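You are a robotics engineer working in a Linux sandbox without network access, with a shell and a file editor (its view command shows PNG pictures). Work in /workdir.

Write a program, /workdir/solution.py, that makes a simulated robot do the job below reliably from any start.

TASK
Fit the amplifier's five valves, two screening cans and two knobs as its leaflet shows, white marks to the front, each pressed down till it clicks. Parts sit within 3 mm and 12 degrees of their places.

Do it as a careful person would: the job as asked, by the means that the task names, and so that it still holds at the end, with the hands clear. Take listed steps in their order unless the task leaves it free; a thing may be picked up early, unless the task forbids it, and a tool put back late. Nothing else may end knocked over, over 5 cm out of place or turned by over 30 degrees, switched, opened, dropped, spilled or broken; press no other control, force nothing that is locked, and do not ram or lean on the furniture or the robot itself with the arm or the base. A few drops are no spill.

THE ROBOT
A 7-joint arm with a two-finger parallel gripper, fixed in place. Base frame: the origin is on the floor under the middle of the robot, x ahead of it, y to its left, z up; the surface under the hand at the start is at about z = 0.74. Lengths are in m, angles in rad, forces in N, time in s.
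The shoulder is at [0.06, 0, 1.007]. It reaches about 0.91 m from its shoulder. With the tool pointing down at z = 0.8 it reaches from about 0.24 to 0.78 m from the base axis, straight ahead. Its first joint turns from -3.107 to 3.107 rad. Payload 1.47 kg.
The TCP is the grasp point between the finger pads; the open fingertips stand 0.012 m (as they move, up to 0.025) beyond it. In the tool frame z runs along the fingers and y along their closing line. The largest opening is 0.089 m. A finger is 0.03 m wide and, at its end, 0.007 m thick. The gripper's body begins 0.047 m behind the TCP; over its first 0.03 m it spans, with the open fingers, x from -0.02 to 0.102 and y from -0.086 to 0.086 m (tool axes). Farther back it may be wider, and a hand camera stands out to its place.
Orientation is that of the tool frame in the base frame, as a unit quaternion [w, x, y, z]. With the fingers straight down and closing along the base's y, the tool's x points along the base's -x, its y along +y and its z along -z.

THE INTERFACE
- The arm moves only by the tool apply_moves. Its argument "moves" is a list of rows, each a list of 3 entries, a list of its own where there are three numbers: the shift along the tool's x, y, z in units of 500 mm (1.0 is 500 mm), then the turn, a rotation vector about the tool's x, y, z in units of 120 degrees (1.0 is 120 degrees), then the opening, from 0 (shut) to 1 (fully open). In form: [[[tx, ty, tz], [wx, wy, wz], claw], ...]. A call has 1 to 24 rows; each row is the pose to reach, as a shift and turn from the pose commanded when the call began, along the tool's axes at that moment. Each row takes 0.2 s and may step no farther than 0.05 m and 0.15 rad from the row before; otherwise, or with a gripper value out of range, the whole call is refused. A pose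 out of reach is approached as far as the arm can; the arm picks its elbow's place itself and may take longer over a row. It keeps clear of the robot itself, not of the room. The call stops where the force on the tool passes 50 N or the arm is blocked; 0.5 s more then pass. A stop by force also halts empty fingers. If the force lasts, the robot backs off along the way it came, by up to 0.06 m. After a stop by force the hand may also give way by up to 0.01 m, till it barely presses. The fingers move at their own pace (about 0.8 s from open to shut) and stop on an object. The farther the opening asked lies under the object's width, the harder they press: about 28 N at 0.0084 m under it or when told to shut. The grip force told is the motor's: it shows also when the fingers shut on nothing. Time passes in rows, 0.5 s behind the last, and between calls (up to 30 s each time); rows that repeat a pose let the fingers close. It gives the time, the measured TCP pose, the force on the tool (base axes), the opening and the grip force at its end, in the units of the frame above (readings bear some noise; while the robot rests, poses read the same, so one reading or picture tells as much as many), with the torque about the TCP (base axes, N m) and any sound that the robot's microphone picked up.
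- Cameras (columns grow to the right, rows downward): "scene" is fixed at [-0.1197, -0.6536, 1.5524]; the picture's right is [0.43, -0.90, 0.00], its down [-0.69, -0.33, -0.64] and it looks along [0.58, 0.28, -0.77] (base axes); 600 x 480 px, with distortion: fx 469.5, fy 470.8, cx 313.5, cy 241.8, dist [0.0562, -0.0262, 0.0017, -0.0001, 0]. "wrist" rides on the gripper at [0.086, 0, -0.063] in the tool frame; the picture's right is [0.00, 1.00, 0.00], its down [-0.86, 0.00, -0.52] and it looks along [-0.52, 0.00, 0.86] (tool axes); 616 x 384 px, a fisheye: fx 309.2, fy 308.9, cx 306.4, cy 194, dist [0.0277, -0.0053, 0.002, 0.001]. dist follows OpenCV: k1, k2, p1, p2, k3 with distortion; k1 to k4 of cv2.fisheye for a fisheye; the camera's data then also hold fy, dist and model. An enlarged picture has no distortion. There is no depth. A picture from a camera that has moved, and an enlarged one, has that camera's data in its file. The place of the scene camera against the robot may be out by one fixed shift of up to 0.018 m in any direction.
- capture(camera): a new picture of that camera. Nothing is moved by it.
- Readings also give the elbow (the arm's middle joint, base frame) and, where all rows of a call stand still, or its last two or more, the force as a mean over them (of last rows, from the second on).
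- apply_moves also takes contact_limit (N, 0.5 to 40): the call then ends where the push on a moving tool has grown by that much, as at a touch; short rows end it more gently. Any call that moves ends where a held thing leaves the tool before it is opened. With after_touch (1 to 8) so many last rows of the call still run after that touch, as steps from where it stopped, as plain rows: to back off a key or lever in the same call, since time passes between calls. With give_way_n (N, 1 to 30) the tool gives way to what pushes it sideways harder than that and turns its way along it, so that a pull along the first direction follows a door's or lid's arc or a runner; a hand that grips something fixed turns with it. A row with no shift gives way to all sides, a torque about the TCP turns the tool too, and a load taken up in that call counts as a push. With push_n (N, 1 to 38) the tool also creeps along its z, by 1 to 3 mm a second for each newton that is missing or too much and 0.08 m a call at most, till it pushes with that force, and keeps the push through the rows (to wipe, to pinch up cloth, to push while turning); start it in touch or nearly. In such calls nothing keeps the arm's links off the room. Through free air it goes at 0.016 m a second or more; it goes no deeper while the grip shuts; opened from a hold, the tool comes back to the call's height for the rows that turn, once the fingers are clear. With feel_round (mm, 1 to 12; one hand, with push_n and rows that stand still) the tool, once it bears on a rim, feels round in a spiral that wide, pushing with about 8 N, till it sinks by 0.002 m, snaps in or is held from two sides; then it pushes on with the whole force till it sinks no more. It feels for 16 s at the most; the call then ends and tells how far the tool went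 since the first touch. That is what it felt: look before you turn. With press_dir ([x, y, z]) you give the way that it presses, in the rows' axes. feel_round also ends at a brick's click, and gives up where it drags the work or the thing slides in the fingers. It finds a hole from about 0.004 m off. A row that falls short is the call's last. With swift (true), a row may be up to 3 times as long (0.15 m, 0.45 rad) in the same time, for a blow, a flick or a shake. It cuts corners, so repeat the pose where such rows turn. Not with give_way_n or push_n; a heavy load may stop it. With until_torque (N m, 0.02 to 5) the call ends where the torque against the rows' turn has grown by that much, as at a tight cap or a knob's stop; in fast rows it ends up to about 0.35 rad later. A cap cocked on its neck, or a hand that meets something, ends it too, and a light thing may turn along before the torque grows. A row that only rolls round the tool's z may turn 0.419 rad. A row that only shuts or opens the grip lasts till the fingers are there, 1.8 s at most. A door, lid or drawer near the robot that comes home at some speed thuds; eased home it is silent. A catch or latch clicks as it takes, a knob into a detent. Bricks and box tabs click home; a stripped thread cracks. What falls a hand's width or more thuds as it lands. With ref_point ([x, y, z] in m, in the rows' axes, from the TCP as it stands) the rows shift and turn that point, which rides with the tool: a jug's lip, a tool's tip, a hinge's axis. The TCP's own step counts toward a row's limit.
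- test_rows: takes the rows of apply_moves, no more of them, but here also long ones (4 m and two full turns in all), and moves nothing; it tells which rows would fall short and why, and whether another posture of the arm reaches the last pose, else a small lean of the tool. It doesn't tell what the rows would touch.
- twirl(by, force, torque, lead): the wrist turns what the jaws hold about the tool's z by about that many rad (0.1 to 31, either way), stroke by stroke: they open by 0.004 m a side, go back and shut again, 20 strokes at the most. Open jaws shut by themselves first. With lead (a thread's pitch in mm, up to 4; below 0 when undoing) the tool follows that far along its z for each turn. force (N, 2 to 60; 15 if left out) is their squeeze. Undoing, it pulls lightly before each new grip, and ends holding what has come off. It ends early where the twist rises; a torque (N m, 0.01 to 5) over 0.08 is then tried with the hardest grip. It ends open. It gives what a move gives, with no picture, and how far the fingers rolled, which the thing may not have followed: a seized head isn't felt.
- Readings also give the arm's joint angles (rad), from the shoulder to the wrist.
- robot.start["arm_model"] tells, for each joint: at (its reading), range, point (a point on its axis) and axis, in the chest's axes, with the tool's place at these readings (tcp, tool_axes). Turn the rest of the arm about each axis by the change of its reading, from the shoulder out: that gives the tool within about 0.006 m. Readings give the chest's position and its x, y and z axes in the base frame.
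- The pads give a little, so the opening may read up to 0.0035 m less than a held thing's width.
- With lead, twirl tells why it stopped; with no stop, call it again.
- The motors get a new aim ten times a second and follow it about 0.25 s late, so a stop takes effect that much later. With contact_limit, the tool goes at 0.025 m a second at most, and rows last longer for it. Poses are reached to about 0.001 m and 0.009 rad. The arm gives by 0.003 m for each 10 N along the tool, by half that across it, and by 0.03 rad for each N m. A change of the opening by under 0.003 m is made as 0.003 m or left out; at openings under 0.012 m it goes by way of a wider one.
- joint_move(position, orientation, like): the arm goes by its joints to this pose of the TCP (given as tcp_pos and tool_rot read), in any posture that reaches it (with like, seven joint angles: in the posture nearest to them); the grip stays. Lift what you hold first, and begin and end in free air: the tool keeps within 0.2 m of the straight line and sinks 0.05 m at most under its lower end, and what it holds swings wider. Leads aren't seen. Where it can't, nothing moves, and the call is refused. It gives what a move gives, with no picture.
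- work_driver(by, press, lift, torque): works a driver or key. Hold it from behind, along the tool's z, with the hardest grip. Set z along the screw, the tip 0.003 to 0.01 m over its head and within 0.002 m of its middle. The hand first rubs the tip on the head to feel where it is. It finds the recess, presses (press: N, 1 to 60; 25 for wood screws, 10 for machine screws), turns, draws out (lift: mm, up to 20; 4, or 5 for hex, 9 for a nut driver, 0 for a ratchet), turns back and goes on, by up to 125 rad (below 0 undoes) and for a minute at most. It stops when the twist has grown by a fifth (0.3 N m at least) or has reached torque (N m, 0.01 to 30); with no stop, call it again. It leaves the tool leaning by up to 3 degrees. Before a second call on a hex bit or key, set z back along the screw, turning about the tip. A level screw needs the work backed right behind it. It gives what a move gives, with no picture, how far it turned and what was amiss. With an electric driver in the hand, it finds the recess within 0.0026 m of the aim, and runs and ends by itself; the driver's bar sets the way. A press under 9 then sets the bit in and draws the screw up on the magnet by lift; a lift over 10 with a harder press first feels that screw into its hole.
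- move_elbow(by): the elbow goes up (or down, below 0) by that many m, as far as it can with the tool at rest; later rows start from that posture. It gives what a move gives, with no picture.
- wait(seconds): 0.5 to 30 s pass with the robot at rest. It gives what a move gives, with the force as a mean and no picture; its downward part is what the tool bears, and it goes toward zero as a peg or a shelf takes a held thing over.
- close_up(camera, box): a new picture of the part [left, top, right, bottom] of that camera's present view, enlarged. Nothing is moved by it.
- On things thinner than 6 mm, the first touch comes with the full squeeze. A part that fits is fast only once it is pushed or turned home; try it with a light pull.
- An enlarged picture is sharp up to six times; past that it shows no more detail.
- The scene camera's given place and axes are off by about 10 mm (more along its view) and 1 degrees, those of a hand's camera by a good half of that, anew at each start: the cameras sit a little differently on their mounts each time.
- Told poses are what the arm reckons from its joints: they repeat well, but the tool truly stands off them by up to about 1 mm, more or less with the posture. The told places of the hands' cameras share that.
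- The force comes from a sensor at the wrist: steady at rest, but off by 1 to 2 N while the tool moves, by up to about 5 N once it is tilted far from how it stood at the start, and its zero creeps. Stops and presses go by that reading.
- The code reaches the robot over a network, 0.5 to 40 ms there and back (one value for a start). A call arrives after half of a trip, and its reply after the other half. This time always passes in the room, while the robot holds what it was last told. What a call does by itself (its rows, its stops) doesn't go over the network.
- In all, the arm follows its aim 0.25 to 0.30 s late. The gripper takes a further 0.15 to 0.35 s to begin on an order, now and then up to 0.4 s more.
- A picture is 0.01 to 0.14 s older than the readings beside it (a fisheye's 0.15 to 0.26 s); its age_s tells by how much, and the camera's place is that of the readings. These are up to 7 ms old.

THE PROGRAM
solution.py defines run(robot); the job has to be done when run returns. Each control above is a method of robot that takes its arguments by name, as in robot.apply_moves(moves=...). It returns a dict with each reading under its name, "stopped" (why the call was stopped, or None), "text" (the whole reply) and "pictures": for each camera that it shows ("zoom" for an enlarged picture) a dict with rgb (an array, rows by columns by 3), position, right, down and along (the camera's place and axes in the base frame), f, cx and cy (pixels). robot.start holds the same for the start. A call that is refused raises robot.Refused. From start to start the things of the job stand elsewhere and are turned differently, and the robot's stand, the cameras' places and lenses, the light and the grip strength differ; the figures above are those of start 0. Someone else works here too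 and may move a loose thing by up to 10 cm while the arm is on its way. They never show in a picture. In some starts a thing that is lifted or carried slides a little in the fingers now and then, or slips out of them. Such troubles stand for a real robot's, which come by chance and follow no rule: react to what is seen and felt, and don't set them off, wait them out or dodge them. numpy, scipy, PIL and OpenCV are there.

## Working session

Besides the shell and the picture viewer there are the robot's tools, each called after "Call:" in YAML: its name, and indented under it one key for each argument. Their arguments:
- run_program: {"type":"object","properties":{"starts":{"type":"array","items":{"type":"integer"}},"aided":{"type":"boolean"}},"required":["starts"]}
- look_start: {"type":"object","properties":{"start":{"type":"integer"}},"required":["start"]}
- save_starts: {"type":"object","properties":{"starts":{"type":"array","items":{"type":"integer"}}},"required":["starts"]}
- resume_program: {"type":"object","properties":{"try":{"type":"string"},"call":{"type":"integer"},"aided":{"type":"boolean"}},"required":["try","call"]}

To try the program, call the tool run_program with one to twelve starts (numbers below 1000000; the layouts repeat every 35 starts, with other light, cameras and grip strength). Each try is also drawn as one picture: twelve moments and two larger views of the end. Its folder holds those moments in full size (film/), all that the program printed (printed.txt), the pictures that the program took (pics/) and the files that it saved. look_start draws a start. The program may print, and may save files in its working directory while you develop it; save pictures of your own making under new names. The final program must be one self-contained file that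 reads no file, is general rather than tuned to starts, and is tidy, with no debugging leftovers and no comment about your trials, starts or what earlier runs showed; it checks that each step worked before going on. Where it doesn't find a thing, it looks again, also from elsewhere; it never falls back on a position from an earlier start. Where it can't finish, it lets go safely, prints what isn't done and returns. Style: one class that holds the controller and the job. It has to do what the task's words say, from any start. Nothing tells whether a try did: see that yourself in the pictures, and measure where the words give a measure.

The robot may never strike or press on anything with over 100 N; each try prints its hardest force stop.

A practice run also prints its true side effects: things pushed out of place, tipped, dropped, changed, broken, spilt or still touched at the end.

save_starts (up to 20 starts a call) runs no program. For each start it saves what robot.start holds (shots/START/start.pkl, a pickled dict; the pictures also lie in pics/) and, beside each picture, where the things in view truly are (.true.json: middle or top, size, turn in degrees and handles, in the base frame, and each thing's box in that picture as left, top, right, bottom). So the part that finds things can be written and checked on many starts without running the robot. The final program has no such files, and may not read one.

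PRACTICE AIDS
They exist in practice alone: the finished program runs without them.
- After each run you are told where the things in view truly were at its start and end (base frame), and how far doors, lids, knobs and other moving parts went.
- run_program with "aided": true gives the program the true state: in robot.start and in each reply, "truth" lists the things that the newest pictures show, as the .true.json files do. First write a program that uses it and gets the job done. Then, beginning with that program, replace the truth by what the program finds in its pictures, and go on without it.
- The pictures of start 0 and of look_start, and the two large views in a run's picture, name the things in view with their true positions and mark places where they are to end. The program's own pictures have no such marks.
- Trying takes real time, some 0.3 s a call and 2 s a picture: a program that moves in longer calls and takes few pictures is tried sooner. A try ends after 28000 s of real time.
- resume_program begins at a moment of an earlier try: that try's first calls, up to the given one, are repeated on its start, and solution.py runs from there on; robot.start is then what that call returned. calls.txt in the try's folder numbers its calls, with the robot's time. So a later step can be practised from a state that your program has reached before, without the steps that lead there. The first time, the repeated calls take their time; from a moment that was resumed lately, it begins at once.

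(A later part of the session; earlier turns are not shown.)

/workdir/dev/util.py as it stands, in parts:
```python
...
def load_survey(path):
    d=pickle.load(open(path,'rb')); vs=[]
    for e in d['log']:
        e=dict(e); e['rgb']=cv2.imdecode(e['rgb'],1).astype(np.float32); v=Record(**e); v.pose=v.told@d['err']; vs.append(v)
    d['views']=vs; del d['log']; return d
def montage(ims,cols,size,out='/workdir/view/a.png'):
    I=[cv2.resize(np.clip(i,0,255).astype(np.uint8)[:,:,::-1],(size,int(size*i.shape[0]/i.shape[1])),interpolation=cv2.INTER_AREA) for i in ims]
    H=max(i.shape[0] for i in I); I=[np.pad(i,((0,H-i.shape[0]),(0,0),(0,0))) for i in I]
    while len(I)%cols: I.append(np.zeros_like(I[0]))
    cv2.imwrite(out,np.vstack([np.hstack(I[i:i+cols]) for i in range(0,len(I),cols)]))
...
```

```bash
cd /workdir/dev; ls -la; cat p1_geom.py
```

```text
total 92
drwxr-xr-x 2 agent agent  4096 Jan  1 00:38 .
drwxr-xr-x 8 agent agent  4096 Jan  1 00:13 ..
-rw-r--r-- 1 agent agent  5704 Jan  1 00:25 base.py
-rw-r--r-- 1 agent agent  2898 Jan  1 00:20 cal.py
-rw-r--r-- 1 agent agent   676 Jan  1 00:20 grip_view.py
-rw-r--r-- 1 agent agent  1014 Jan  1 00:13 layout.py
-rw-r--r-- 1 agent agent   604 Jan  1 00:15 mont.py
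-rw-r--r-- 1 agent agent  5977 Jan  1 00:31 p1_geom.py
-rw-r--r-- 1 agent agent  8083 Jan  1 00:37 p2_vis.py
-rw-r--r-- 1 agent agent 14940 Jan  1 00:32 p3_ctrl.py
-rw-r--r-- 1 agent agent   669 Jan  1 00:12 sheet.py
-rw-r--r-- 1 agent agent  1417 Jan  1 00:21 side.py
-rw-r--r-- 1 agent agent  1919 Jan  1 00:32 survey.py
-rw-r--r-- 1 agent agent   516 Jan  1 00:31 t1.py
-rw-r--r-- 1 agent agent   579 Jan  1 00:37 t2.py
-rw-r--r-- 1 agent agent  1900 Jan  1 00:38 t3.py
-rw-r--r-- 1 agent agent  2339 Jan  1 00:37 util.py
"""Fits the valves, screening cans and knobs of the valve amplifier, in the leaflet's order.

The hand camera is calibrated on the pin holes of the sockets.  Parts are found and measured by
fitting the outlines of bodies of revolution to enlarged pictures.  Every part is measured again
in the fingers, in one picture with its seat, and is then pressed down till it clicks.

Frames are 4 x 4 matrices in the base frame.  A part's frame has its origin in the middle of its
underside, z along its axis and x toward its white mark.  The chassis frame has its origin at the
height of the socket tops, x toward the front and z up.
"""
from itertools import product
from types import SimpleNamespace as Record

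import cv2
import numpy as np
from scipy.optimize import least_squares
from scipy.spatial.transform import Rotation

MM = 0.001
DEG = np.pi / 180
UP = np.array([0.0, 0.0, 1.0])

# The amplifier, in the chassis frame.
TABLE, PLATE, RACK_TOP = -62 * MM, -18 * MM, -40 * MM
SOCKETS = MM * np.array([[-56, 0, 0], [12, -40, 0], [12, 40, 0], [12, -120, 0], [12, 120, 0]])
SHAFTS = MM * np.array([[66, -80, -15], [66, 80, -15]])
PIN_RING = 8.75 * MM * np.array([[np.cos(a), np.sin(a), 0] for a in np.arange(22.5, 360, 45) * DEG])

# The hand, in the tool frame.
MAX_OPENING = 0.089
CAMERA_PLACE = np.array([0.086, 0.0, -0.063])
CAMERA_AXES = np.array([[0, 1, 0], [-0.855, 0, -0.518], [-0.518, 0, 0.855]]).T


def unit(v):
    return v / np.maximum(np.linalg.norm(v, axis=-1, keepdims=True), 1e-9)


def frame(origin=(0, 0, 0), turn=(0, 0, 0)):
    """A frame from its origin and a rotation vector or matrix."""
    pose = np.eye(4)
    pose[:3, :3] = turn if np.ndim(turn) == 2 else Rotation.from_rotvec(turn).as_matrix()
    pose[:3, 3] = origin
    return pose


def spun(angle):
    return frame(turn=(0, 0, angle))


def shifted(pose, shift):
    return frame(shift) @ pose


def carry(pose, points):
    """Points given in a frame, expressed in that frame's parent."""
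    return np.asarray(points) @ pose[:3, :3].T + pose[:3, 3]


def inverse(pose):
    return frame(-pose[:3, :3].T @ pose[:3, 3], pose[:3, :3].T)


def rotation_vector(pose):
    return Rotation.from_matrix(pose[:3, :3]).as_rotvec()


def wrap(angle):
    return (angle + np.pi) % (2 * np.pi) - np.pi


def heading(v):
    return np.arctan2(v[1], v[0])


def level(angle):
    """The level unit vector (or vectors) of a heading."""
    return np.stack([np.cos(angle), np.sin(angle), np.zeros_like(angle)], -1)


def hand_frame(spin, lean):
    """The tool pointing down -z, its camera toward the heading `spin` and lowered by `lean`."""
    return spun(spin) @ frame(turn=(0, lean, 0)) @ frame(turn=(np.pi, 0, 0))


# ---------------------------------------------------------------- pictures

def project(view, points):
    local = (points - view.pose[:3, 3]) @ view.pose[:3, :3]
    return view.centre + view.f * local[..., :2] / np.maximum(local[..., 2:], 1e-3)


def sample(image, pixels):
    """The image's values at the pixels (..., 2); zero outside it."""
    flat = np.ascontiguousarray(pixels, np.float32).reshape(-1, 2)
    padded = np.pad(flat, ((0, -len(flat) % 1024), (0, 0))).reshape(-1, 1024, 2)
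    values = cv2.remap(image, padded, None, cv2.INTER_LINEAR)
    return values.reshape(-1, *image.shape[2:])[:len(flat)].reshape(*pixels.shape[:-1], *image.shape[2:])


def grid(half, step):
    ticks = step * np.arange(-round(half / step), round(half / step) + 1)
    x, y = np.meshgrid(ticks, ticks)
    return np.stack([x, y, np.zeros_like(x)], -1)


def socket_pattern(view, table_z):
    """The best match of the five sockets in a picture: (score, chassis frame)."""
    step = 2 * MM
    plane = grid(0.8, step) + [0.5, 0, table_z - TABLE]
    blue = sample(view.rgb[..., 2].copy(), project(view, plane))
    radius = np.linalg.norm(grid(24 * MM, step), axis=-1)
    disc = np.select([radius < 5 * MM, radius < 17 * MM], [0.1, 1.0], 0.4).astype(np.float32)
    match = cv2.matchTemplate(np.log(blue + 10), cv2.GaussianBlur(disc, (0, 0), 0.8), cv2.TM_CCOEFF_NORMED)
    match = np.pad(np.nan_to_num(match), len(disc) // 2) * (blue > 0)
    widened = cv2.dilate(match, np.ones((5, 5)))
    rows, cols = np.nonzero((match == widened) & (match > 0.3))
    best = (0.0, None)
    for yaw in np.arange(0, 360, 1.5) * DEG:
        offsets = carry(spun(yaw), SOCKETS - SOCKETS[0])[:, :2] / step
        scores = sample(widened, np.stack([cols, rows], -1)[:, None] + offsets).mean(1) if len(rows) else [0]
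        k = np.argmax(scores)
        if scores[k] > best[0]:
            best = (scores[k], frame(plane[rows[k], cols[k]], (0, 0, yaw)) @ frame(-SOCKETS[0]))
    return best


def pin_holes(view, socket, reach):
    """The pixels of a socket's eight pin holes, sought within `reach` of its frame, or None."""
    step = 0.2 * MM
    face = grid(12 * MM, step)
    pattern = np.where(np.linalg.norm(face, axis=-1) < 4 * MM, 0.3, 1.0).astype(np.float32)
    for pin in PIN_RING:
        pattern[np.linalg.norm(face - pin, axis=-1) < 1.1 * MM] = 0
    gray = view.rgb.mean(2)
    patch = sample(gray, project(view, carry(socket, grid(12 * MM + reach, step))))
    match = cv2.matchTemplate(patch, cv2.GaussianBlur(pattern, (0, 0), 1.5), cv2.TM_CCOEFF_NORMED)
    _, score, _, corner = cv2.minMaxLoc(match)
    if score < 0.6:
        return None
    pins = PIN_RING + np.r_[(np.array(corner) - len(match) // 2) * step, 0]
    window = grid(2 * MM, step).reshape(-1, 3)
    radius = np.linalg.norm(window, axis=1)
    for _ in range(4):
        values = sample(gray, project(view, carry(socket, pins[:, None] + window)))
        white = np.median(values[:, (radius > 1.6 * MM) & (radius < 2 * MM)], axis=1, keepdims=True)
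        darkness = np.clip(0.88 - values / (white + 1), 0, None) * (radius < 1.8 * MM)
        if darkness.max(1).min() < 0.08:
            return None
        pins = pins + darkness @ window / darkness.sum(1, keepdims=True)
    return project(view, carry(socket, pins))
```

```bash
cd /workdir/dev; cat p2_vis.py; cat p3_ctrl.py
```

```text
# ---------------------------------------------------------------- parts and their outlines

def part_kind(name, radius, height, spigot, rims, walls, **more):
    """A body of revolution, given in mm.

    rims: (z, radius, whether it shows from the side, the end that it lies on: 1 top, -1 underside, 0 neither)
    walls: (z, radius, z, radius) of the cones and cylinders that make its silhouette
    """
    return Record(name=name, radius=radius * MM, height=height * MM, spigot=spigot * MM,
                  rims=np.array(rims) * [MM, MM, 1, 1], walls=np.array(walls) * MM, **more)


BASE_RIMS, BASE_WALL = [(0, 15.75, 1, -1), (17, 15.75, 1, 0)], (1, 15.75, 16, 15.75)
BROWN = part_kind("brown valve", 21, 86, 14, BASE_RIMS + [(64.5, 12, 1, 0), (80, 12, 1, 0), (86, 7.5, 1, 1)],
                  [BASE_WALL, (26, 15, 48, 21)])
BLACK = part_kind("black valve", 16, 82, 14, BASE_RIMS + [(60.5, 12, 1, 0), (71, 14, 1, 0), (80, 10, 1, 1)],
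                  [BASE_WALL, (24, 15, 70, 15)])
RED = part_kind("red valve", 16, 58, 14, BASE_RIMS + [(57, 9.5, 1, 1)], [BASE_WALL, (24, 13.5, 50, 13.5)])
CAN = part_kind("screening can", 20.5, 80, 0, [(0, 20.5, 1, -1), (80, 20.5, 1, 1), (80, 8, 0, 1), (0, 18.5, 0, -1)],
                [(2, 20.5, 78, 20.5)])
KNOB = part_kind("knob", 16, 19, 0, [(0, 16, 1, -1), (18, 12, 1, 1)], [(5, 12, 17, 12)])


def outline(kind, origins, axes, eye, count):
    """Edge points, their tangents and whether they show, for N poses: (N, M, 3), (N, M, 3), (N, M)."""
    sight = eye - origins
    eye_z = (sight * axes).sum(1, keepdims=True)
    toward = sight - eye_z * axes
    eye_r = np.linalg.norm(toward, axis=1, keepdims=True) + 1e-9
    basis = np.stack([toward / eye_r, np.cross(axes, toward / eye_r), axes], 1)
    points, tangents, shows = [], [], []
    angles = (np.arange(count) + 0.5) * 2 * np.pi / count + 0 * eye_z
    for z, radius, from_side, end in kind.rims:
        points.append(radius * level(angles) + z * UP)
        tangents.append(level(angles + np.pi / 2))
        shows.append((from_side * np.cos(angles) * eye_r > radius) | (end * (eye_z - z) > 0.12 * eye_r))
    for (z0, r0, z1, r1), side in product(kind.walls, (-1, 1)):
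        grazing = (r0 + (r1 - r0) * (eye_z - z0) / (z1 - z0)) / eye_r
        outward = level(side * np.arccos(np.clip(grazing, -1, 1)))
        shares = np.linspace(0, 1, max(2, int(count * (z1 - z0) / 0.12)))[:, None]
        run = (r1 - r0) * outward + (z1 - z0) * UP
        points.append(r0 * outward + z0 * UP + shares * run)
        tangents.append(unit(run) + 0 * shares)
        shows.append((abs(grazing) < 0.9) & (shares.T >= 0))
    return (origins[:, None] + np.concatenate(points, 1) @ basis, np.concatenate(tangents, 1) @ basis,
            np.concatenate(shows, 1))


def outline_pixels(kind, origins, axes, view, count):
    """The outline in a picture: pixels, unit normals and whether each can be seen there."""
    points, tangents, shows = outline(kind, origins, axes, view.pose[:3, 3], count)
    pixels = project(view, points)
    along = unit(project(view, points + 0.2 * MM * tangents) - pixels)
    return pixels, along[..., ::-1] * [-1, 1], shows & (sample(open_field(view), pixels) > 0.99)


def open_field(view):
    """1 where the picture shows the room, 0 where it shows the fingers."""
    if not hasattr(view, "free"):
        view.free = np.ones(view.rgb.shape[:2], np.float32)
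        for low, high in [*finger_boxes(view.width), ([-0.03, -0.06, -0.06], [0.024, 0.06, -0.047])]:
            corners = np.array(list(product(*zip(np.array(low) - 1.2 * MM, np.array(high) + 1.2 * MM))))
            pixels = np.clip(project(view, carry(view.tool, corners)), -2e4, 2e4)
            cv2.fillConvexPoly(view.free, cv2.convexHull(pixels.astype(np.int32)), 0)
    return view.free


def tones(view):
    """The picture on a scale on which equal steps are about equally sure."""
    return np.log(view.rgb + 0.3 * np.median(view.rgb.mean(2)) + 4)


def edge_field(view, blur):
    """Per pixel the direction of the edge through it, as a doubled angle weighted from 0 to 1."""
    fields = vars(view).setdefault("fields", {})
    blur = max(round(2 * blur) / 2, 1.0)
    if blur not in fields:
        smooth = cv2.GaussianBlur(tones(view), (0, 0), blur)
        gx, gy = np.gradient(smooth * np.float32(2.5 * blur), axis=(1, 0))
        xx, yy, xy = (gx * gx).mean(2), (gy * gy).mean(2), (gx * gy).mean(2)
        fields[blur] = np.dstack([xx - yy, 2 * xy]) / (xx + yy + 0.05 ** 2)[..., None]
    return fields[blur]


def edge_scores(kind, origins, axes, view, slack, count=20):
    """For N poses the sum of their outline's agreement with the picture's edges, and its number of points."""
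    blur = slack * view.f / np.linalg.norm(origins.mean(0) - view.pose[:3, 3])
    pixels, normals, shows = outline_pixels(kind, origins, axes, view, count)
    doubled = np.stack([normals[..., 0] ** 2 - normals[..., 1] ** 2, 2 * normals[..., 0] * normals[..., 1]], -1)
    return ((sample(edge_field(view, blur), pixels) * doubled).sum(-1) * shows).sum(1), shows.sum(1)


def nearest_edges(view, pixels, normals, reach):
    """The offset along each normal of the likeliest edge within `reach` pixels, and its weight."""
    steps = np.arange(-np.ceil(reach) - 2, np.ceil(reach) + 2.1, 0.5)
    lines = pixels[:, None] + steps[:, None] * normals[:, None]
    along = normals[:, None, ::-1] * [-1, 1]
    if not hasattr(view, "smooth"):
        view.smooth = cv2.GaussianBlur(np.sqrt(view.rgb + 8), (0, 0), 0.9)
    profile = np.mean([sample(view.smooth, lines + k * along) for k in (-3, -1.5, 0, 1.5, 3)], axis=0)
    slope = np.linalg.norm(profile[:, 2:] - profile[:, :-2], axis=2) / profile.mean((1, 2))[:, None]
    middle = slope[:, 1:-1]
    peaks = (middle >= slope[:, :-2]) & (middle > slope[:, 2:])
    merit = peaks * np.sqrt(middle) * np.exp(-0.5 * (steps[2:-2] / reach) ** 2)
    rows, k = np.arange(len(pixels)), merit.argmax(1)
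    before, peak, after = (slope[rows, k + i] for i in range(3))
    offsets = steps[k + 2] + 0.25 * np.clip((after - before) / (2 * peak - before - after + 1e-9), -1, 1)
    return offsets, peaks[rows, k] * peak ** 2 / (peak ** 2 + 0.02 ** 2)


def fit_outline(kind, pose, views, freedoms, reaches=(2.5, 1.2, 0.6, 0.4)):
    """Fits a part's frame to the edges in the views: (frame, share of its outline that lies on edges).

    freedoms: rows of (shift, turn about the part's middle) in the base frame, each as large as is expected.
    """
    middle = carry(pose, [0, 0, kind.height / 2])

    def placed(x):
        twist = x @ freedoms
        return frame(middle + twist[:3], twist[3:]) @ frame(-middle) @ pose

    def pixels_at(x, view):
        moved = placed(x)
        return [a[0] for a in outline_pixels(kind, moved[None, :3, 3], moved[None, :3, 2], view, 72)]

    x, share = np.zeros(len(freedoms)), 0.0
    for reach in reaches:
        gaps, slopes, weights = [], [], []
        for view in views:
            scale = view.f * MM / np.linalg.norm(middle - view.pose[:3, 3])
            pixels, normals, shows = pixels_at(x, view)
            if shows.any():
                offsets, sure = nearest_edges(view, pixels[shows], normals[shows], max(reach * scale, 1.5))
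                moved = [(pixels_at(x + 0.01 * e, view)[0] - pixels) / 0.01 for e in np.eye(len(x))]
                gaps.append(offsets / max(scale, 2))
                slopes.append((np.array(moved) * normals).sum(2).T[shows] / max(scale, 2))
                weights.append(sure)
        if not gaps:
            break
        gaps, slopes, weights = np.concatenate(gaps), np.concatenate(slopes), np.concatenate(weights)
        change = np.zeros(len(x))
        for spread in reach * np.array([1, 0.7, 0.5, 0.35, 0.35]):
            trust = weights / (1 + ((gaps - slopes @ change) / spread) ** 2) / (3 * spread) ** 2
            change = np.linalg.solve(slopes.T * trust @ slopes + np.eye(len(x)), slopes.T * trust @ gaps - x)
        x = x + change
        share = np.mean(weights * (abs(gaps - slopes @ change) < 0.4))
    return placed(x), share


# ---------------------------------------------------------------- clearances

def fingertip(opening):
    """How far the fingertips stand beyond the TCP; the fingers swing on 55 mm links."""
    return -0.030 + np.sqrt(0.055 ** 2 - (opening / 2 - 0.009) ** 2)


def finger_boxes(opening):
    """The fingers and their links as (low corner, high corner) in the tool frame."""
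    tip, inner = fingertip(opening), opening / 2
    stages = [(15, 7, 0, 18), (15, 13, 18, 33), (16, 25, 33, 56), (12, 42, 56, 105)]
    return [([-wide, min(side * inner, side * (inner + thick)), tip - far],
             [wide, max(side * inner, side * (inner + thick)), tip - near])
            for side in (-1, 1) for wide, thick, near, far in MM * np.array(stages)]


def hand_points(opening):
    """Points on the edges of the hand and its camera, in the tool frame."""
    body = MM * np.array([[[-21, -52, -77], [21, 52, -47]], [[-38, -52, -150], [38, 52, -77]],
                          [[68, -17, -95], [104, 17, -48]], [[-62, -18, -135], [-30, 18, -77]],
                          [[-50, -50, -260], [50, 50, -150]]])
    points = []
    for low, high in [*finger_boxes(opening), *body]:
        ticks = [np.linspace(a, b, 2 + int((b - a) / 0.014)) for a, b in zip(low, high)]
        box = np.array(list(product(*ticks)))
        points.append(box[(np.isclose(box, low) | np.isclose(box, high)).sum(1) >= 2])
    return np.vstack(points)


def box_distance(points, low, high):
    excess = np.maximum(np.array(low) - points, points - np.array(high))
    return np.linalg.norm(np.maximum(excess, 0), axis=-1) + np.minimum(excess.max(-1), 0)


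def post_distance(points, pose, radius, low, high):
    local = carry(inverse(pose), points)
    flat = np.stack([np.hypot(local[..., 0], local[..., 1]), local[..., 2]], -1)
    return box_distance(flat, (-radius, low), (radius, high))


class Setback(Exception):
    """A step did not work out; the job looks again and takes it up anew."""


class AmplifierFitter:
    """The arm's controller and the job."""

    def __init__(self, robot):
        self.robot = robot
        self.sounds = []
        self.note(robot.start)
        self.opening = MAX_OPENING
        self.table = 0.74
        self.camera_error = np.eye(4)
        self.chassis = None
        self.parts = []
        self.racks = []
        self.held = None
        model, chest = robot.start["arm_model"], np.array(robot.start["chest position"])
        self.arm = Record(rest=np.array(model["at"]), limits=np.array(model["range"]),
                          points=np.array(model["point"]) + chest, axes=unit(np.array(model["axis"])),
                          tool=frame(np.array(model["tcp"]) + chest, np.array(model["tool_axes"]).T))
        self.shoulder = self.arm.points[0]

    # ------------------------------------------------------------ the arm

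    def note(self, reply):
        """Takes the readings of a reply."""
        self.reply = reply
        self.tool = frame(reply["tcp_pos"], Rotation.from_quat(np.roll(reply["tool_rot"], -1)).as_matrix())
        self.force = np.array(reply.get("mean force", reply["force"]), float)
        self.width = reply["gripper_width"]
        self.joints = np.array(reply["joint angles"])
        if "heard" in reply:
            self.sounds.append(str(reply["heard"]))

    def forward(self, joints):
        """Tool frames and Jacobians for rows of joint angles."""
        chain = np.tile(np.eye(4), (len(joints), 1, 1))
        points, axes = [], []
        for point, axis, angles in zip(self.arm.points, self.arm.axes, (joints - self.arm.rest).T):
            points.append(chain[:, :3, :3] @ point + chain[:, :3, 3])
            axes.append(chain[:, :3, :3] @ axis)
            link = np.tile(np.eye(4), (len(joints), 1, 1))
            link[:, :3, :3] = Rotation.from_rotvec(angles[:, None] * axis).as_matrix()
            link[:, :3, 3] = point - link[:, :3, :3] @ point
            chain = chain @ link
        tools, points, axes = chain @ self.arm.tool, np.stack(points, 1), np.stack(axes, 1)
        jacobians = np.concatenate([np.cross(axes, tools[:, None, :3, 3] - points), 0.3 * axes], 2)
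        return tools, jacobians.transpose(0, 2, 1)

    def postures(self, poses):
        """Elbow-up joint angles for tool frames, and whether each lies well within the arm's range."""
        poses = np.array(poses).reshape(-1, 4, 4)
        joints = np.tile([0.0, 0.4, 0.0, 1.5, 0.0, 1.2, 0.0], (len(poses), 1))
        joints[:, 0] = heading((poses[:, :3, 3] - 0.2 * poses[:, :3, 2] - self.shoulder).T)
        joints[:, 6] = heading(np.einsum("nij,ni->jn", self.forward(joints)[0][:, :3, :3], poses[:, :3, 0]))
        for _ in range(25):
            tools, jacobians = self.forward(joints)
            turn = Rotation.from_matrix(poses[:, :3, :3] @ tools[:, :3, :3].transpose(0, 2, 1)).as_rotvec()
            error = np.hstack([poses[:, :3, 3] - tools[:, :3, 3], 0.3 * turn])
            jacobians[:, :, 2] = 0
            damped = jacobians @ jacobians.transpose(0, 2, 1) + 2e-4 * np.eye(6)
            change = jacobians.transpose(0, 2, 1) @ np.linalg.solve(damped, error[..., None])
            joints += np.clip(change[..., 0], -0.3, 0.3)
        joints[:, 6] = wrap(joints[:, 6])
        inside = ((joints > self.arm.limits[:, 0] + 0.14) & (joints < self.arm.limits[:, 1] - 0.14)).all(1)
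        bent = (joints[:, 3] > 0.42) & (joints[:, 3] < 2.7) & (joints[:, 5] > 0.2)
        return joints, (np.linalg.norm(error, axis=1) < 0.001) & inside & bent

    def send(self, shifts, turns=None, **options):
        """One call of rows, given as shifts and turns in the tool's axes."""
        turns = np.zeros_like(shifts) if turns is None else turns
        rows = [[(np.array(shift) / 0.5).tolist(), (np.array(turn) / (120 * DEG)).tolist(),
                 float(self.opening / MAX_OPENING)] for shift, turn in zip(shifts, turns)]
        self.note(self.robot.apply_moves(moves=rows, **options))
        return not self.reply["stopped"]

    def move(self, pose, step=0.04, **options):
        """Goes straight to a tool frame; False if the move was stopped."""
        for _ in range(8):
            change = inverse(self.tool) @ pose
            shift, turn = change[:3, 3], rotation_vector(change)
            count = int(max(np.linalg.norm(shift) / step, np.linalg.norm(turn) / 0.13)) + 1
            shares = np.minimum(np.arange(1, min(count + 1, 24) + 1) / count, 1)[:, None]
            if not self.send(shares * shift, shares * turn, **options):
                return False
            if count <= 24:
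                break
        return True

    def set_opening(self, opening):
        self.opening = float(np.clip(opening, 0, MAX_OPENING))
        self.send(np.zeros((3, 3)))

    def clearance(self, points, ignore=()):
        """The distance of points from the table and all that is known to stand on it."""
        gaps = [points[..., 2] - self.table]
        if self.chassis is not None:
            local = carry(inverse(self.chassis), points)
            mirrored = np.concatenate([local[..., :1], abs(local[..., 1:2]), local[..., 2:]], -1)
            gaps += [box_distance(mirrored, MM * np.array(low), MM * np.array(high)) for low, high in (
                ((-97, -1, -70), (97, 172, -17)), ((-95, 68, -70), (-30, 150, 42)))]
            leaflet_face = (local[..., 0] + 0.135) * 0.92 + (local[..., 2] - TABLE) * 0.39
            gaps.append(np.maximum.reduce([leaflet_face, local[..., 2] - 0.21, mirrored[..., 1] - 0.29]))
            gaps += [post_distance(points, self.chassis @ frame(socket), 18 * MM, PLATE, 0) for socket in SOCKETS]
        gaps += [post_distance(points, place, 0.045, -0.03, 0) for place in self.racks]
        gaps += [post_distance(points, part.pose, part.kind.radius, 0, part.kind.height)
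                 for part in self.parts if part is not self.held and not any(part is other for other in ignore)]
        return np.minimum.reduce(gaps)

    def moving_points(self):
        """Points on the hand and on what it holds, in the tool frame."""
        points = hand_points(self.width)
        if self.held:
            kind = self.held.kind
            rings = [kind.radius * level(np.arange(0, 360, 30) * DEG) + z * UP
                     for z in np.linspace(-kind.spigot, kind.height, 5)]
            points = np.vstack([points, carry(self.held.in_hand, np.vstack(rings))])
        return points

    def raised(self, pose):
        """A tool frame over `pose`, drawn in as far as the reach asks, from which the hand may travel."""
        lowest = carry(pose, self.moving_points())[:, 2].min()
        rise = max(self.table + 0.18 - lowest, 0) * UP
        inward = -level(heading(pose[:3, 3] - self.shoulder))
        choices = [shifted(pose, rise + k * 0.015 * inward) for k in range(12)]
        joints, fine = self.postures(choices)
        k = np.argmax(fine)
        return choices[k], joints[k]

    def swing(self, pose, joints):
        """Goes by the joints to a tool frame in free air."""
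        self.note(self.robot.joint_move(position=pose[:3, 3].tolist(), like=joints.tolist(),
                                        orientation=np.roll(Rotation.from_matrix(pose[:3, :3]).as_quat(), 1).tolist()))

    def travel(self, pose):
        """Goes up, across above everything on the table, and down to a tool frame."""
        start, _ = self.raised(self.tool)
        if np.linalg.norm(start[:3, 3] - self.tool[:3, 3]) > 0.005:
            self.move(start)
        end, joints = self.raised(pose)
        self.swing(end, joints)
        if not self.move(pose) or np.linalg.norm(self.tool[:3, 3] - pose[:3, 3]) > 0.01:
            raise Setback("the arm did not get where it was sent")

    # ------------------------------------------------------------ looking

    def picture(self, camera, box):
        shot = self.robot.close_up(camera=camera, box=[int(round(edge)) for edge in box])["pictures"]["zoom"]
        axes = Rotation.from_matrix(np.array([shot["right"], shot["down"], shot["along"]]).T).as_matrix()
        told = frame(shot["position"], axes)
        return Record(rgb=shot["rgb"].astype(np.float32), f=shot["f"], centre=np.array([shot["cx"], shot["cy"]]),
                      told=told, pose=told @ self.camera_error if camera == "wrist" else told,
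                      tool=self.tool, width=self.width)

    def look(self, target, radius):
        """An enlarged picture from the hand of all within `radius` of a point."""
        lens = self.robot.start["pictures"]["wrist"]
        height, width = lens["rgb"].shape[:2]
        ray = carry(inverse(self.tool @ frame(CAMERA_PLACE, CAMERA_AXES) @ self.camera_error), target)
        middle = [lens["cx"], lens["cy"]] + lens["f"] * np.arccos(unit(ray)[2]) * unit(ray[:2])
        middle = np.clip(middle, 20, [width - 20, height - 20])
        half = max(lens["f"] * np.arctan(radius / np.linalg.norm(ray)), 52)
        half = np.minimum(half, np.minimum(middle, [width, height] - middle))
        return self.picture("wrist", [*(middle - half), *(middle + half)])

    def viewpoints(self, target, distance, headings, leans=(10, 20, 0, 32), ignore=()):
        """For each heading (from the target to the camera) a tool frame with a free view, where there is one."""
        ray = np.array([-np.sin(23 * DEG), 0, np.cos(23 * DEG)])
        poses = np.array([frame(target) @ hand_frame(spin, lean * DEG) @ frame(-CAMERA_PLACE - distance * ray)
                          for spin in headings for lean in leans])
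        _, fine = self.postures(poses)
        points, found = self.moving_points(), []
        for group, reached in zip(poses.reshape(len(headings), -1, 4, 4), fine.reshape(len(headings), -1)):
            for pose in group[reached]:
                sight = np.linspace(target, carry(pose, CAMERA_PLACE), 30)[5:]
                if self.clearance(carry(pose, points)).min() > 0.02 and self.clearance(sight, ignore).min() > 0.008:
                    found.append(pose)
                    break
        return found

    # ------------------------------------------------------------ the chassis

    def find_chassis(self):
        """Finds the chassis roughly: with the scene camera, or else with the hand's from above."""
        height, width = self.robot.start["pictures"]["scene"]["rgb"].shape[:2]
        for azimuth in (None, 0.1, -0.7, 0.7, -1.4, 1.4):
            if azimuth is None:
                view = self.picture("scene", [0, 0, width, height])
            else:
                self.travel(frame(0.45 * level(azimuth) + (self.table + 0.33) * UP) @ hand_frame(azimuth + 2.8, 0))
                view = self.look(carry(self.tool, [-0.08, 0, 0.3]), 0.4)
            score, self.chassis = socket_pattern(view, self.table)
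            if score > 0.55:
                return
        raise Setback("the amplifier was not found")

    def calibrate(self):
        """Fixes the chassis frame and the hand camera's error from several views of the sockets."""
        front, views, sightings = heading(self.chassis[:3, 0]), [], []
        for turn, lean in ((20, 12), (60, 0), (105, 5), (35, 28), (-25, 0), (-65, 12), (-100, 0)):
            middle = carry(self.chassis, [-0.005, 0, 0])
            poses = self.viewpoints(middle, 0.25, front + (turn + np.array([0, 12, -12])) * DEG, (lean, lean + 12, lean + 24))
            if not poses:
                continue
            self.travel(poses[0])
            view = self.look(middle, 0.17 if views else 0.23)
            score, rough = socket_pattern(view, self.table)
            if score < 0.5:
                continue
            if not views:
                self.chassis = rough
            for socket in SOCKETS:
                pixels = pin_holes(view, rough @ frame(socket), 6 * MM)
                if pixels is not None:
                    sightings.append((len(views), socket + PIN_RING, pixels))
            views.append(view)
        if len({k for k, _, _ in sightings}) < 3:
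            raise Setback("the sockets were not seen well enough")

        def unpack(x):
            return frame(x[:3], x[3:6]), self.chassis @ frame(x[6:9], (0, 0, x[9])), x[10:].reshape(-1, 6)

        def misfit(x):
            error, chassis, wobble = unpack(x)
            seen = [Record(pose=view.told @ frame(w[:3], w[3:]) @ error, f=view.f, centre=view.centre)
                    for view, w in zip(views, wobble)]
            gaps = [(project(seen[k], carry(chassis, pins)) - pixels).ravel() / 0.2 for k, pins, pixels in sightings]
            return np.concatenate([*gaps, (wobble / np.repeat([0.4 * MM, 0.001], 3)).ravel(),
                                   x[:6] / np.repeat([8 * MM, DEG], 3)])

        fit = least_squares(misfit, np.zeros(10 + 6 * len(views)), x_scale=MM)
        fit = least_squares(misfit, fit.x, x_scale=MM, loss="soft_l1")
        self.camera_error, self.chassis, _ = unpack(fit.x)
        self.table = self.chassis[2, 3] + TABLE
```

```bash
cd /workdir/dev; cat util.py survey.py; cat t3.py; ls ../runs
```

```text
import sys, json, glob, pickle, os
sys.path.insert(0,'/workdir/dev')
import numpy as np, cv2
from types import SimpleNamespace as Record
np.set_printoptions(suppress=True,precision=2,linewidth=160)
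def mkview(c,rgb=None):
    pose=np.eye(4); pose[:3,:3]=np.array([c['right'],c['down'],c['along']]).T; pose[:3,3]=c['position']
    u,_,v=np.linalg.svd(pose[:3,:3]); pose[:3,:3]=u@v
    rgb=c['rgb'] if rgb is None else rgb
    f=c['f']; cen=np.array([c['cx'],c['cy']])
    if c.get('model')=='radial':
        K=np.array([[f,0,cen[0]],[0,c['fy'],cen[1]],[0,0,1]]); K2=K.copy(); K2[1,1]=f
        rgb=cv2.undistort(rgb,K,np.array(c['dist'],float),None,K2)
    return Record(rgb=rgb.astype(np.float32),pose=pose,f=f,centre=cen)
def load_survey(path):
    d=pickle.load(open(path,'rb')); vs=[]
    for e in d['log']:
        e=dict(e); e['rgb']=cv2.imdecode(e['rgb'],1).astype(np.float32); v=Record(**e); v.pose=v.told@d['err']; vs.append(v)
    d['views']=vs; del d['log']; return d
def montage(ims,cols,size,out='/workdir/view/a.png'):
    I=[cv2.resize(np.clip(i,0,255).astype(np.uint8)[:,:,::-1],(size,int(size*i.shape[0]/i.shape[1])),interpolation=cv2.INTER_AREA) for i in ims]
    H=max(i.shape[0] for i in I); I=[np.pad(i,((0,H-i.shape[0]),(0,0),(0,0))) for i in I]
    while len(I)%cols: I.append(np.zeros_like(I[0]))
    cv2.imwrite(out,np.vstack([np.hstack(I[i:i+cols]) for i in range(0,len(I),cols)]))
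def src(*parts):
    g={}
    exec('\n'.join(open(f'/workdir/dev/{p}.py').read() for p in parts),g); return g
def draw(g,view,kind,pose,im=None,col=(0,255,0)):
    im=255*(view.rgb/255)**0.7 if im is None else im
    px,n,s=g['outline_pixels'](kind,pose[None,:3,3],pose[None,:3,2],view,72)
    for p in px[0][s[0]]: cv2.circle(im,(int(p[0]*16),int(p[1]*16)),16,col,-1,cv2.LINE_AA,4)
    return im
def true_pose(g,t):
    kind={'bro':'BROWN','bla':'BLACK','red':'RED','scr':'CAN','poi':'KNOB'}.get(t['name'][:3])
    if kind is None: return None,None
    k=g[kind]; a=np.radians(t['yaw']-90); c=np.array(t['centre'],float)
    if t['tilt']>45:
        u=np.array([np.cos(a),np.sin(a),0]); R=np.stack([[0,0,1],np.cross(u,[0,0,1]),u],1); c[2]=0.7605
        return k,g['frame'](c-u*k.height/2,R)
    c[2]=t['foot_top_z'][0]+k.spigot
    if kind=='KNOB': c[:2]-=0.001*np.array([np.cos(a),np.sin(a)])
    return k,g['frame'](c,(0,0,a))


import pickle
class Dev(AmplifierFitter):
    def picture(self,camera,box):
        v=super().picture(camera,box); self.n=getattr(self,'n',0)+1
        d=dict(vars(v)); d['rgb']=cv2.imencode('.png',v.rgb.astype(np.uint8))[1]; d['tag']=getattr(self,'tag','')
        self.log.append(d); return v
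def run(robot):
    a=Dev(robot); a.log=[]; T={}
    def upd():
        for t in a.reply.get('truth',[]): T[(t['name'],)+tuple(np.round(np.array(t['centre'][:2])/0.001))]=t
    upd(); a.tag='cal'
    a.find_chassis(); a.calibrate(); upd()
    print((a.camera_error[:3,3]*1e3).round(1),(rotation_vector(a.camera_error)/DEG).round(2),a.chassis[:3,3].round(4),round(heading(a.chassis[:3,0])/DEG,2))
    for side in (1,-1):
        c=carry(a.chassis,[0.04,0.29*side,TABLE+0.02]); h=heading(a.shoulder-c)
        for turn in (35,-35):
            ps=a.viewpoints(c,0.33,h+np.array([turn,turn*0.6,turn*1.4,0])*DEG,(0,10,20,30))
            a.travel(ps[0]); a.tag='scan'; a.look(c,0.23); a.move(a.tool); upd()
    things=[t for t in a.reply['truth']]
    names=('brown','black','red','screen','pointer')
    ts=[t for t in T.values() if t['name'].startswith(names)]
    for t in ts:
        up=t['tilt']<30
        k=Record(radius=t['size'][0]/2 if up else 0.045,height=t['foot_top_z'][1]-t['foot_top_z'][0])
        a.parts.append(Record(kind=k,pose=frame([*t['centre'][:2],t['foot_top_z'][0]]),t=t))
    for i,p in enumerate(sorted(a.parts,key=lambda p:p.pose[1,3])):
        c=np.array(p.t['centre']); h=heading(a.shoulder-c)
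        for turns in ((35,50,20,65,80,5),(-35,-50,-20,-65,-80,-5)):
            ps=a.viewpoints(c,0.2,h+np.array(turns)*DEG,ignore=[p])
            if not ps: print('noview',p.t['name']); continue
            a.travel(ps[0]); a.tag=p.t; a.look(c,0.06)
    upd()
    pickle.dump(dict(log=a.log,err=a.camera_error,chassis=a.chassis,truth=list(T.values()),end=a.reply['truth']),open('survey.pkl','wb'))
from util import *
g=src('p1_geom','p2_vis','p3_ctrl'); globals().update(g)
import copy
F=np.diag([3e-3,3e-3,0.5e-3,0.002,0.002,0.05])
acc={}
Z=np.arange(-4,90,0.25)*1e-3; Rr=np.arange(5,23,0.25)*1e-3
for f in sorted(glob.glob('runs/01[12]_start*/survey.pkl')):
  d=load_survey(f); vs=[v for v in d['views'] if not isinstance(v.tag,str)]
  for a,b in zip(vs[::2],vs[1::2]):
    k,P=true_pose(g,a.tag); P[:3,3]+=d['chassis'][:3,3]-np.r_[np.round(d['chassis'][:2,3]*100)/100 if 'start0' not in f else [0.481,-0.438],0.802]
    if a.tag['tilt']:
        c=carry(P,[0,0,0.04]); r=[fit_outline(k,frame(c)@spun(t*DEG)@frame(-c)@P,[a,b],F,(4,2.5,1.2,0.6)) for t in (90,-90)]
        print('lying',[round(x[1],2) for x in r],end=';'); Q=max(r,key=lambda x:x[1])[0]
    else: Q,sh=fit_outline(k,P,[a,b],F,(4,2.5,1.2,0.6))
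    if k is CAN: print(a.tag['tilt'],(carry(Q,[0,0,0.04])-carry(P,[0,0,0.04]))*1e3)
    for v in (a,b):
        sm=cv2.GaussianBlur(np.log(v.rgb+30),(0,0),0.8); gx,gy=np.gradient(sm,axis=(1,0))
        e=carry(inverse(Q),v.pose[:3,3]); ph=heading(e)+np.radians(np.arange(-177,180,6))
        pts=Rr[None,:,None,None]*level(ph)+Z[:,None,None,None]*UP
        px=project(v,carry(Q,pts)); t=unit(project(v,carry(Q,pts+2e-4*level(ph+np.pi/2)))-px)
        gn=np.linalg.norm(sample(gx,px)*-t[...,1:]+sample(gy,px)*t[...,:1],axis=-1); gt=np.linalg.norm(sample(gx,px)*t[...,:1]+sample(gy,px)*t[...,1:],axis=-1)
        s=np.sqrt(gn)-np.sqrt(gt); fr=abs(np.arange(-177,180,6))<90
        acc.setdefault(k.name,[]).append(np.stack([s[...,fr].mean(-1),s[...,~fr].mean(-1)]))
ims=[]
from scipy.ndimage import maximum_filter
for n,A in acc.items():
    A=np.mean(A,0)
    for i,nm in enumerate(('front','back')):
        m=A[i]; pk=np.argwhere((m==maximum_filter(m,7))&(m>0.45*m.max()))
        print(n,nm,[(float(round(Z[a]*1e3,2)),float(round(Rr[b]*1e3,2)),float(round(m[a,b],2))) for a,b in pk])
002_start1
004_start1
005_start1
006_start1
007_start1
008_start1
009_start1
010_start2
011_start0
011_start26
012_start11
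012_start13
012_start17
012_start28
012_start3
012_start30
012_start32
012_start5
012_start8
012_start9
```

```bash
cd /workdir; cat > dev/t4.py <<'E'
from util import *
import sys
d=load_survey(sys.argv[1])
vs=[v for v in d['views'] if v.tag=='scan']
montage([v.rgb for v in vs],2,700)
vs=[v for v in d['views'] if not isinstance(v.tag,str)]
montage([v.rgb for v in vs],6,260,'/workdir/view/b.png')
E
python dev/t4.py runs/012_start3/survey.pkl
```

```text
(no output)
```

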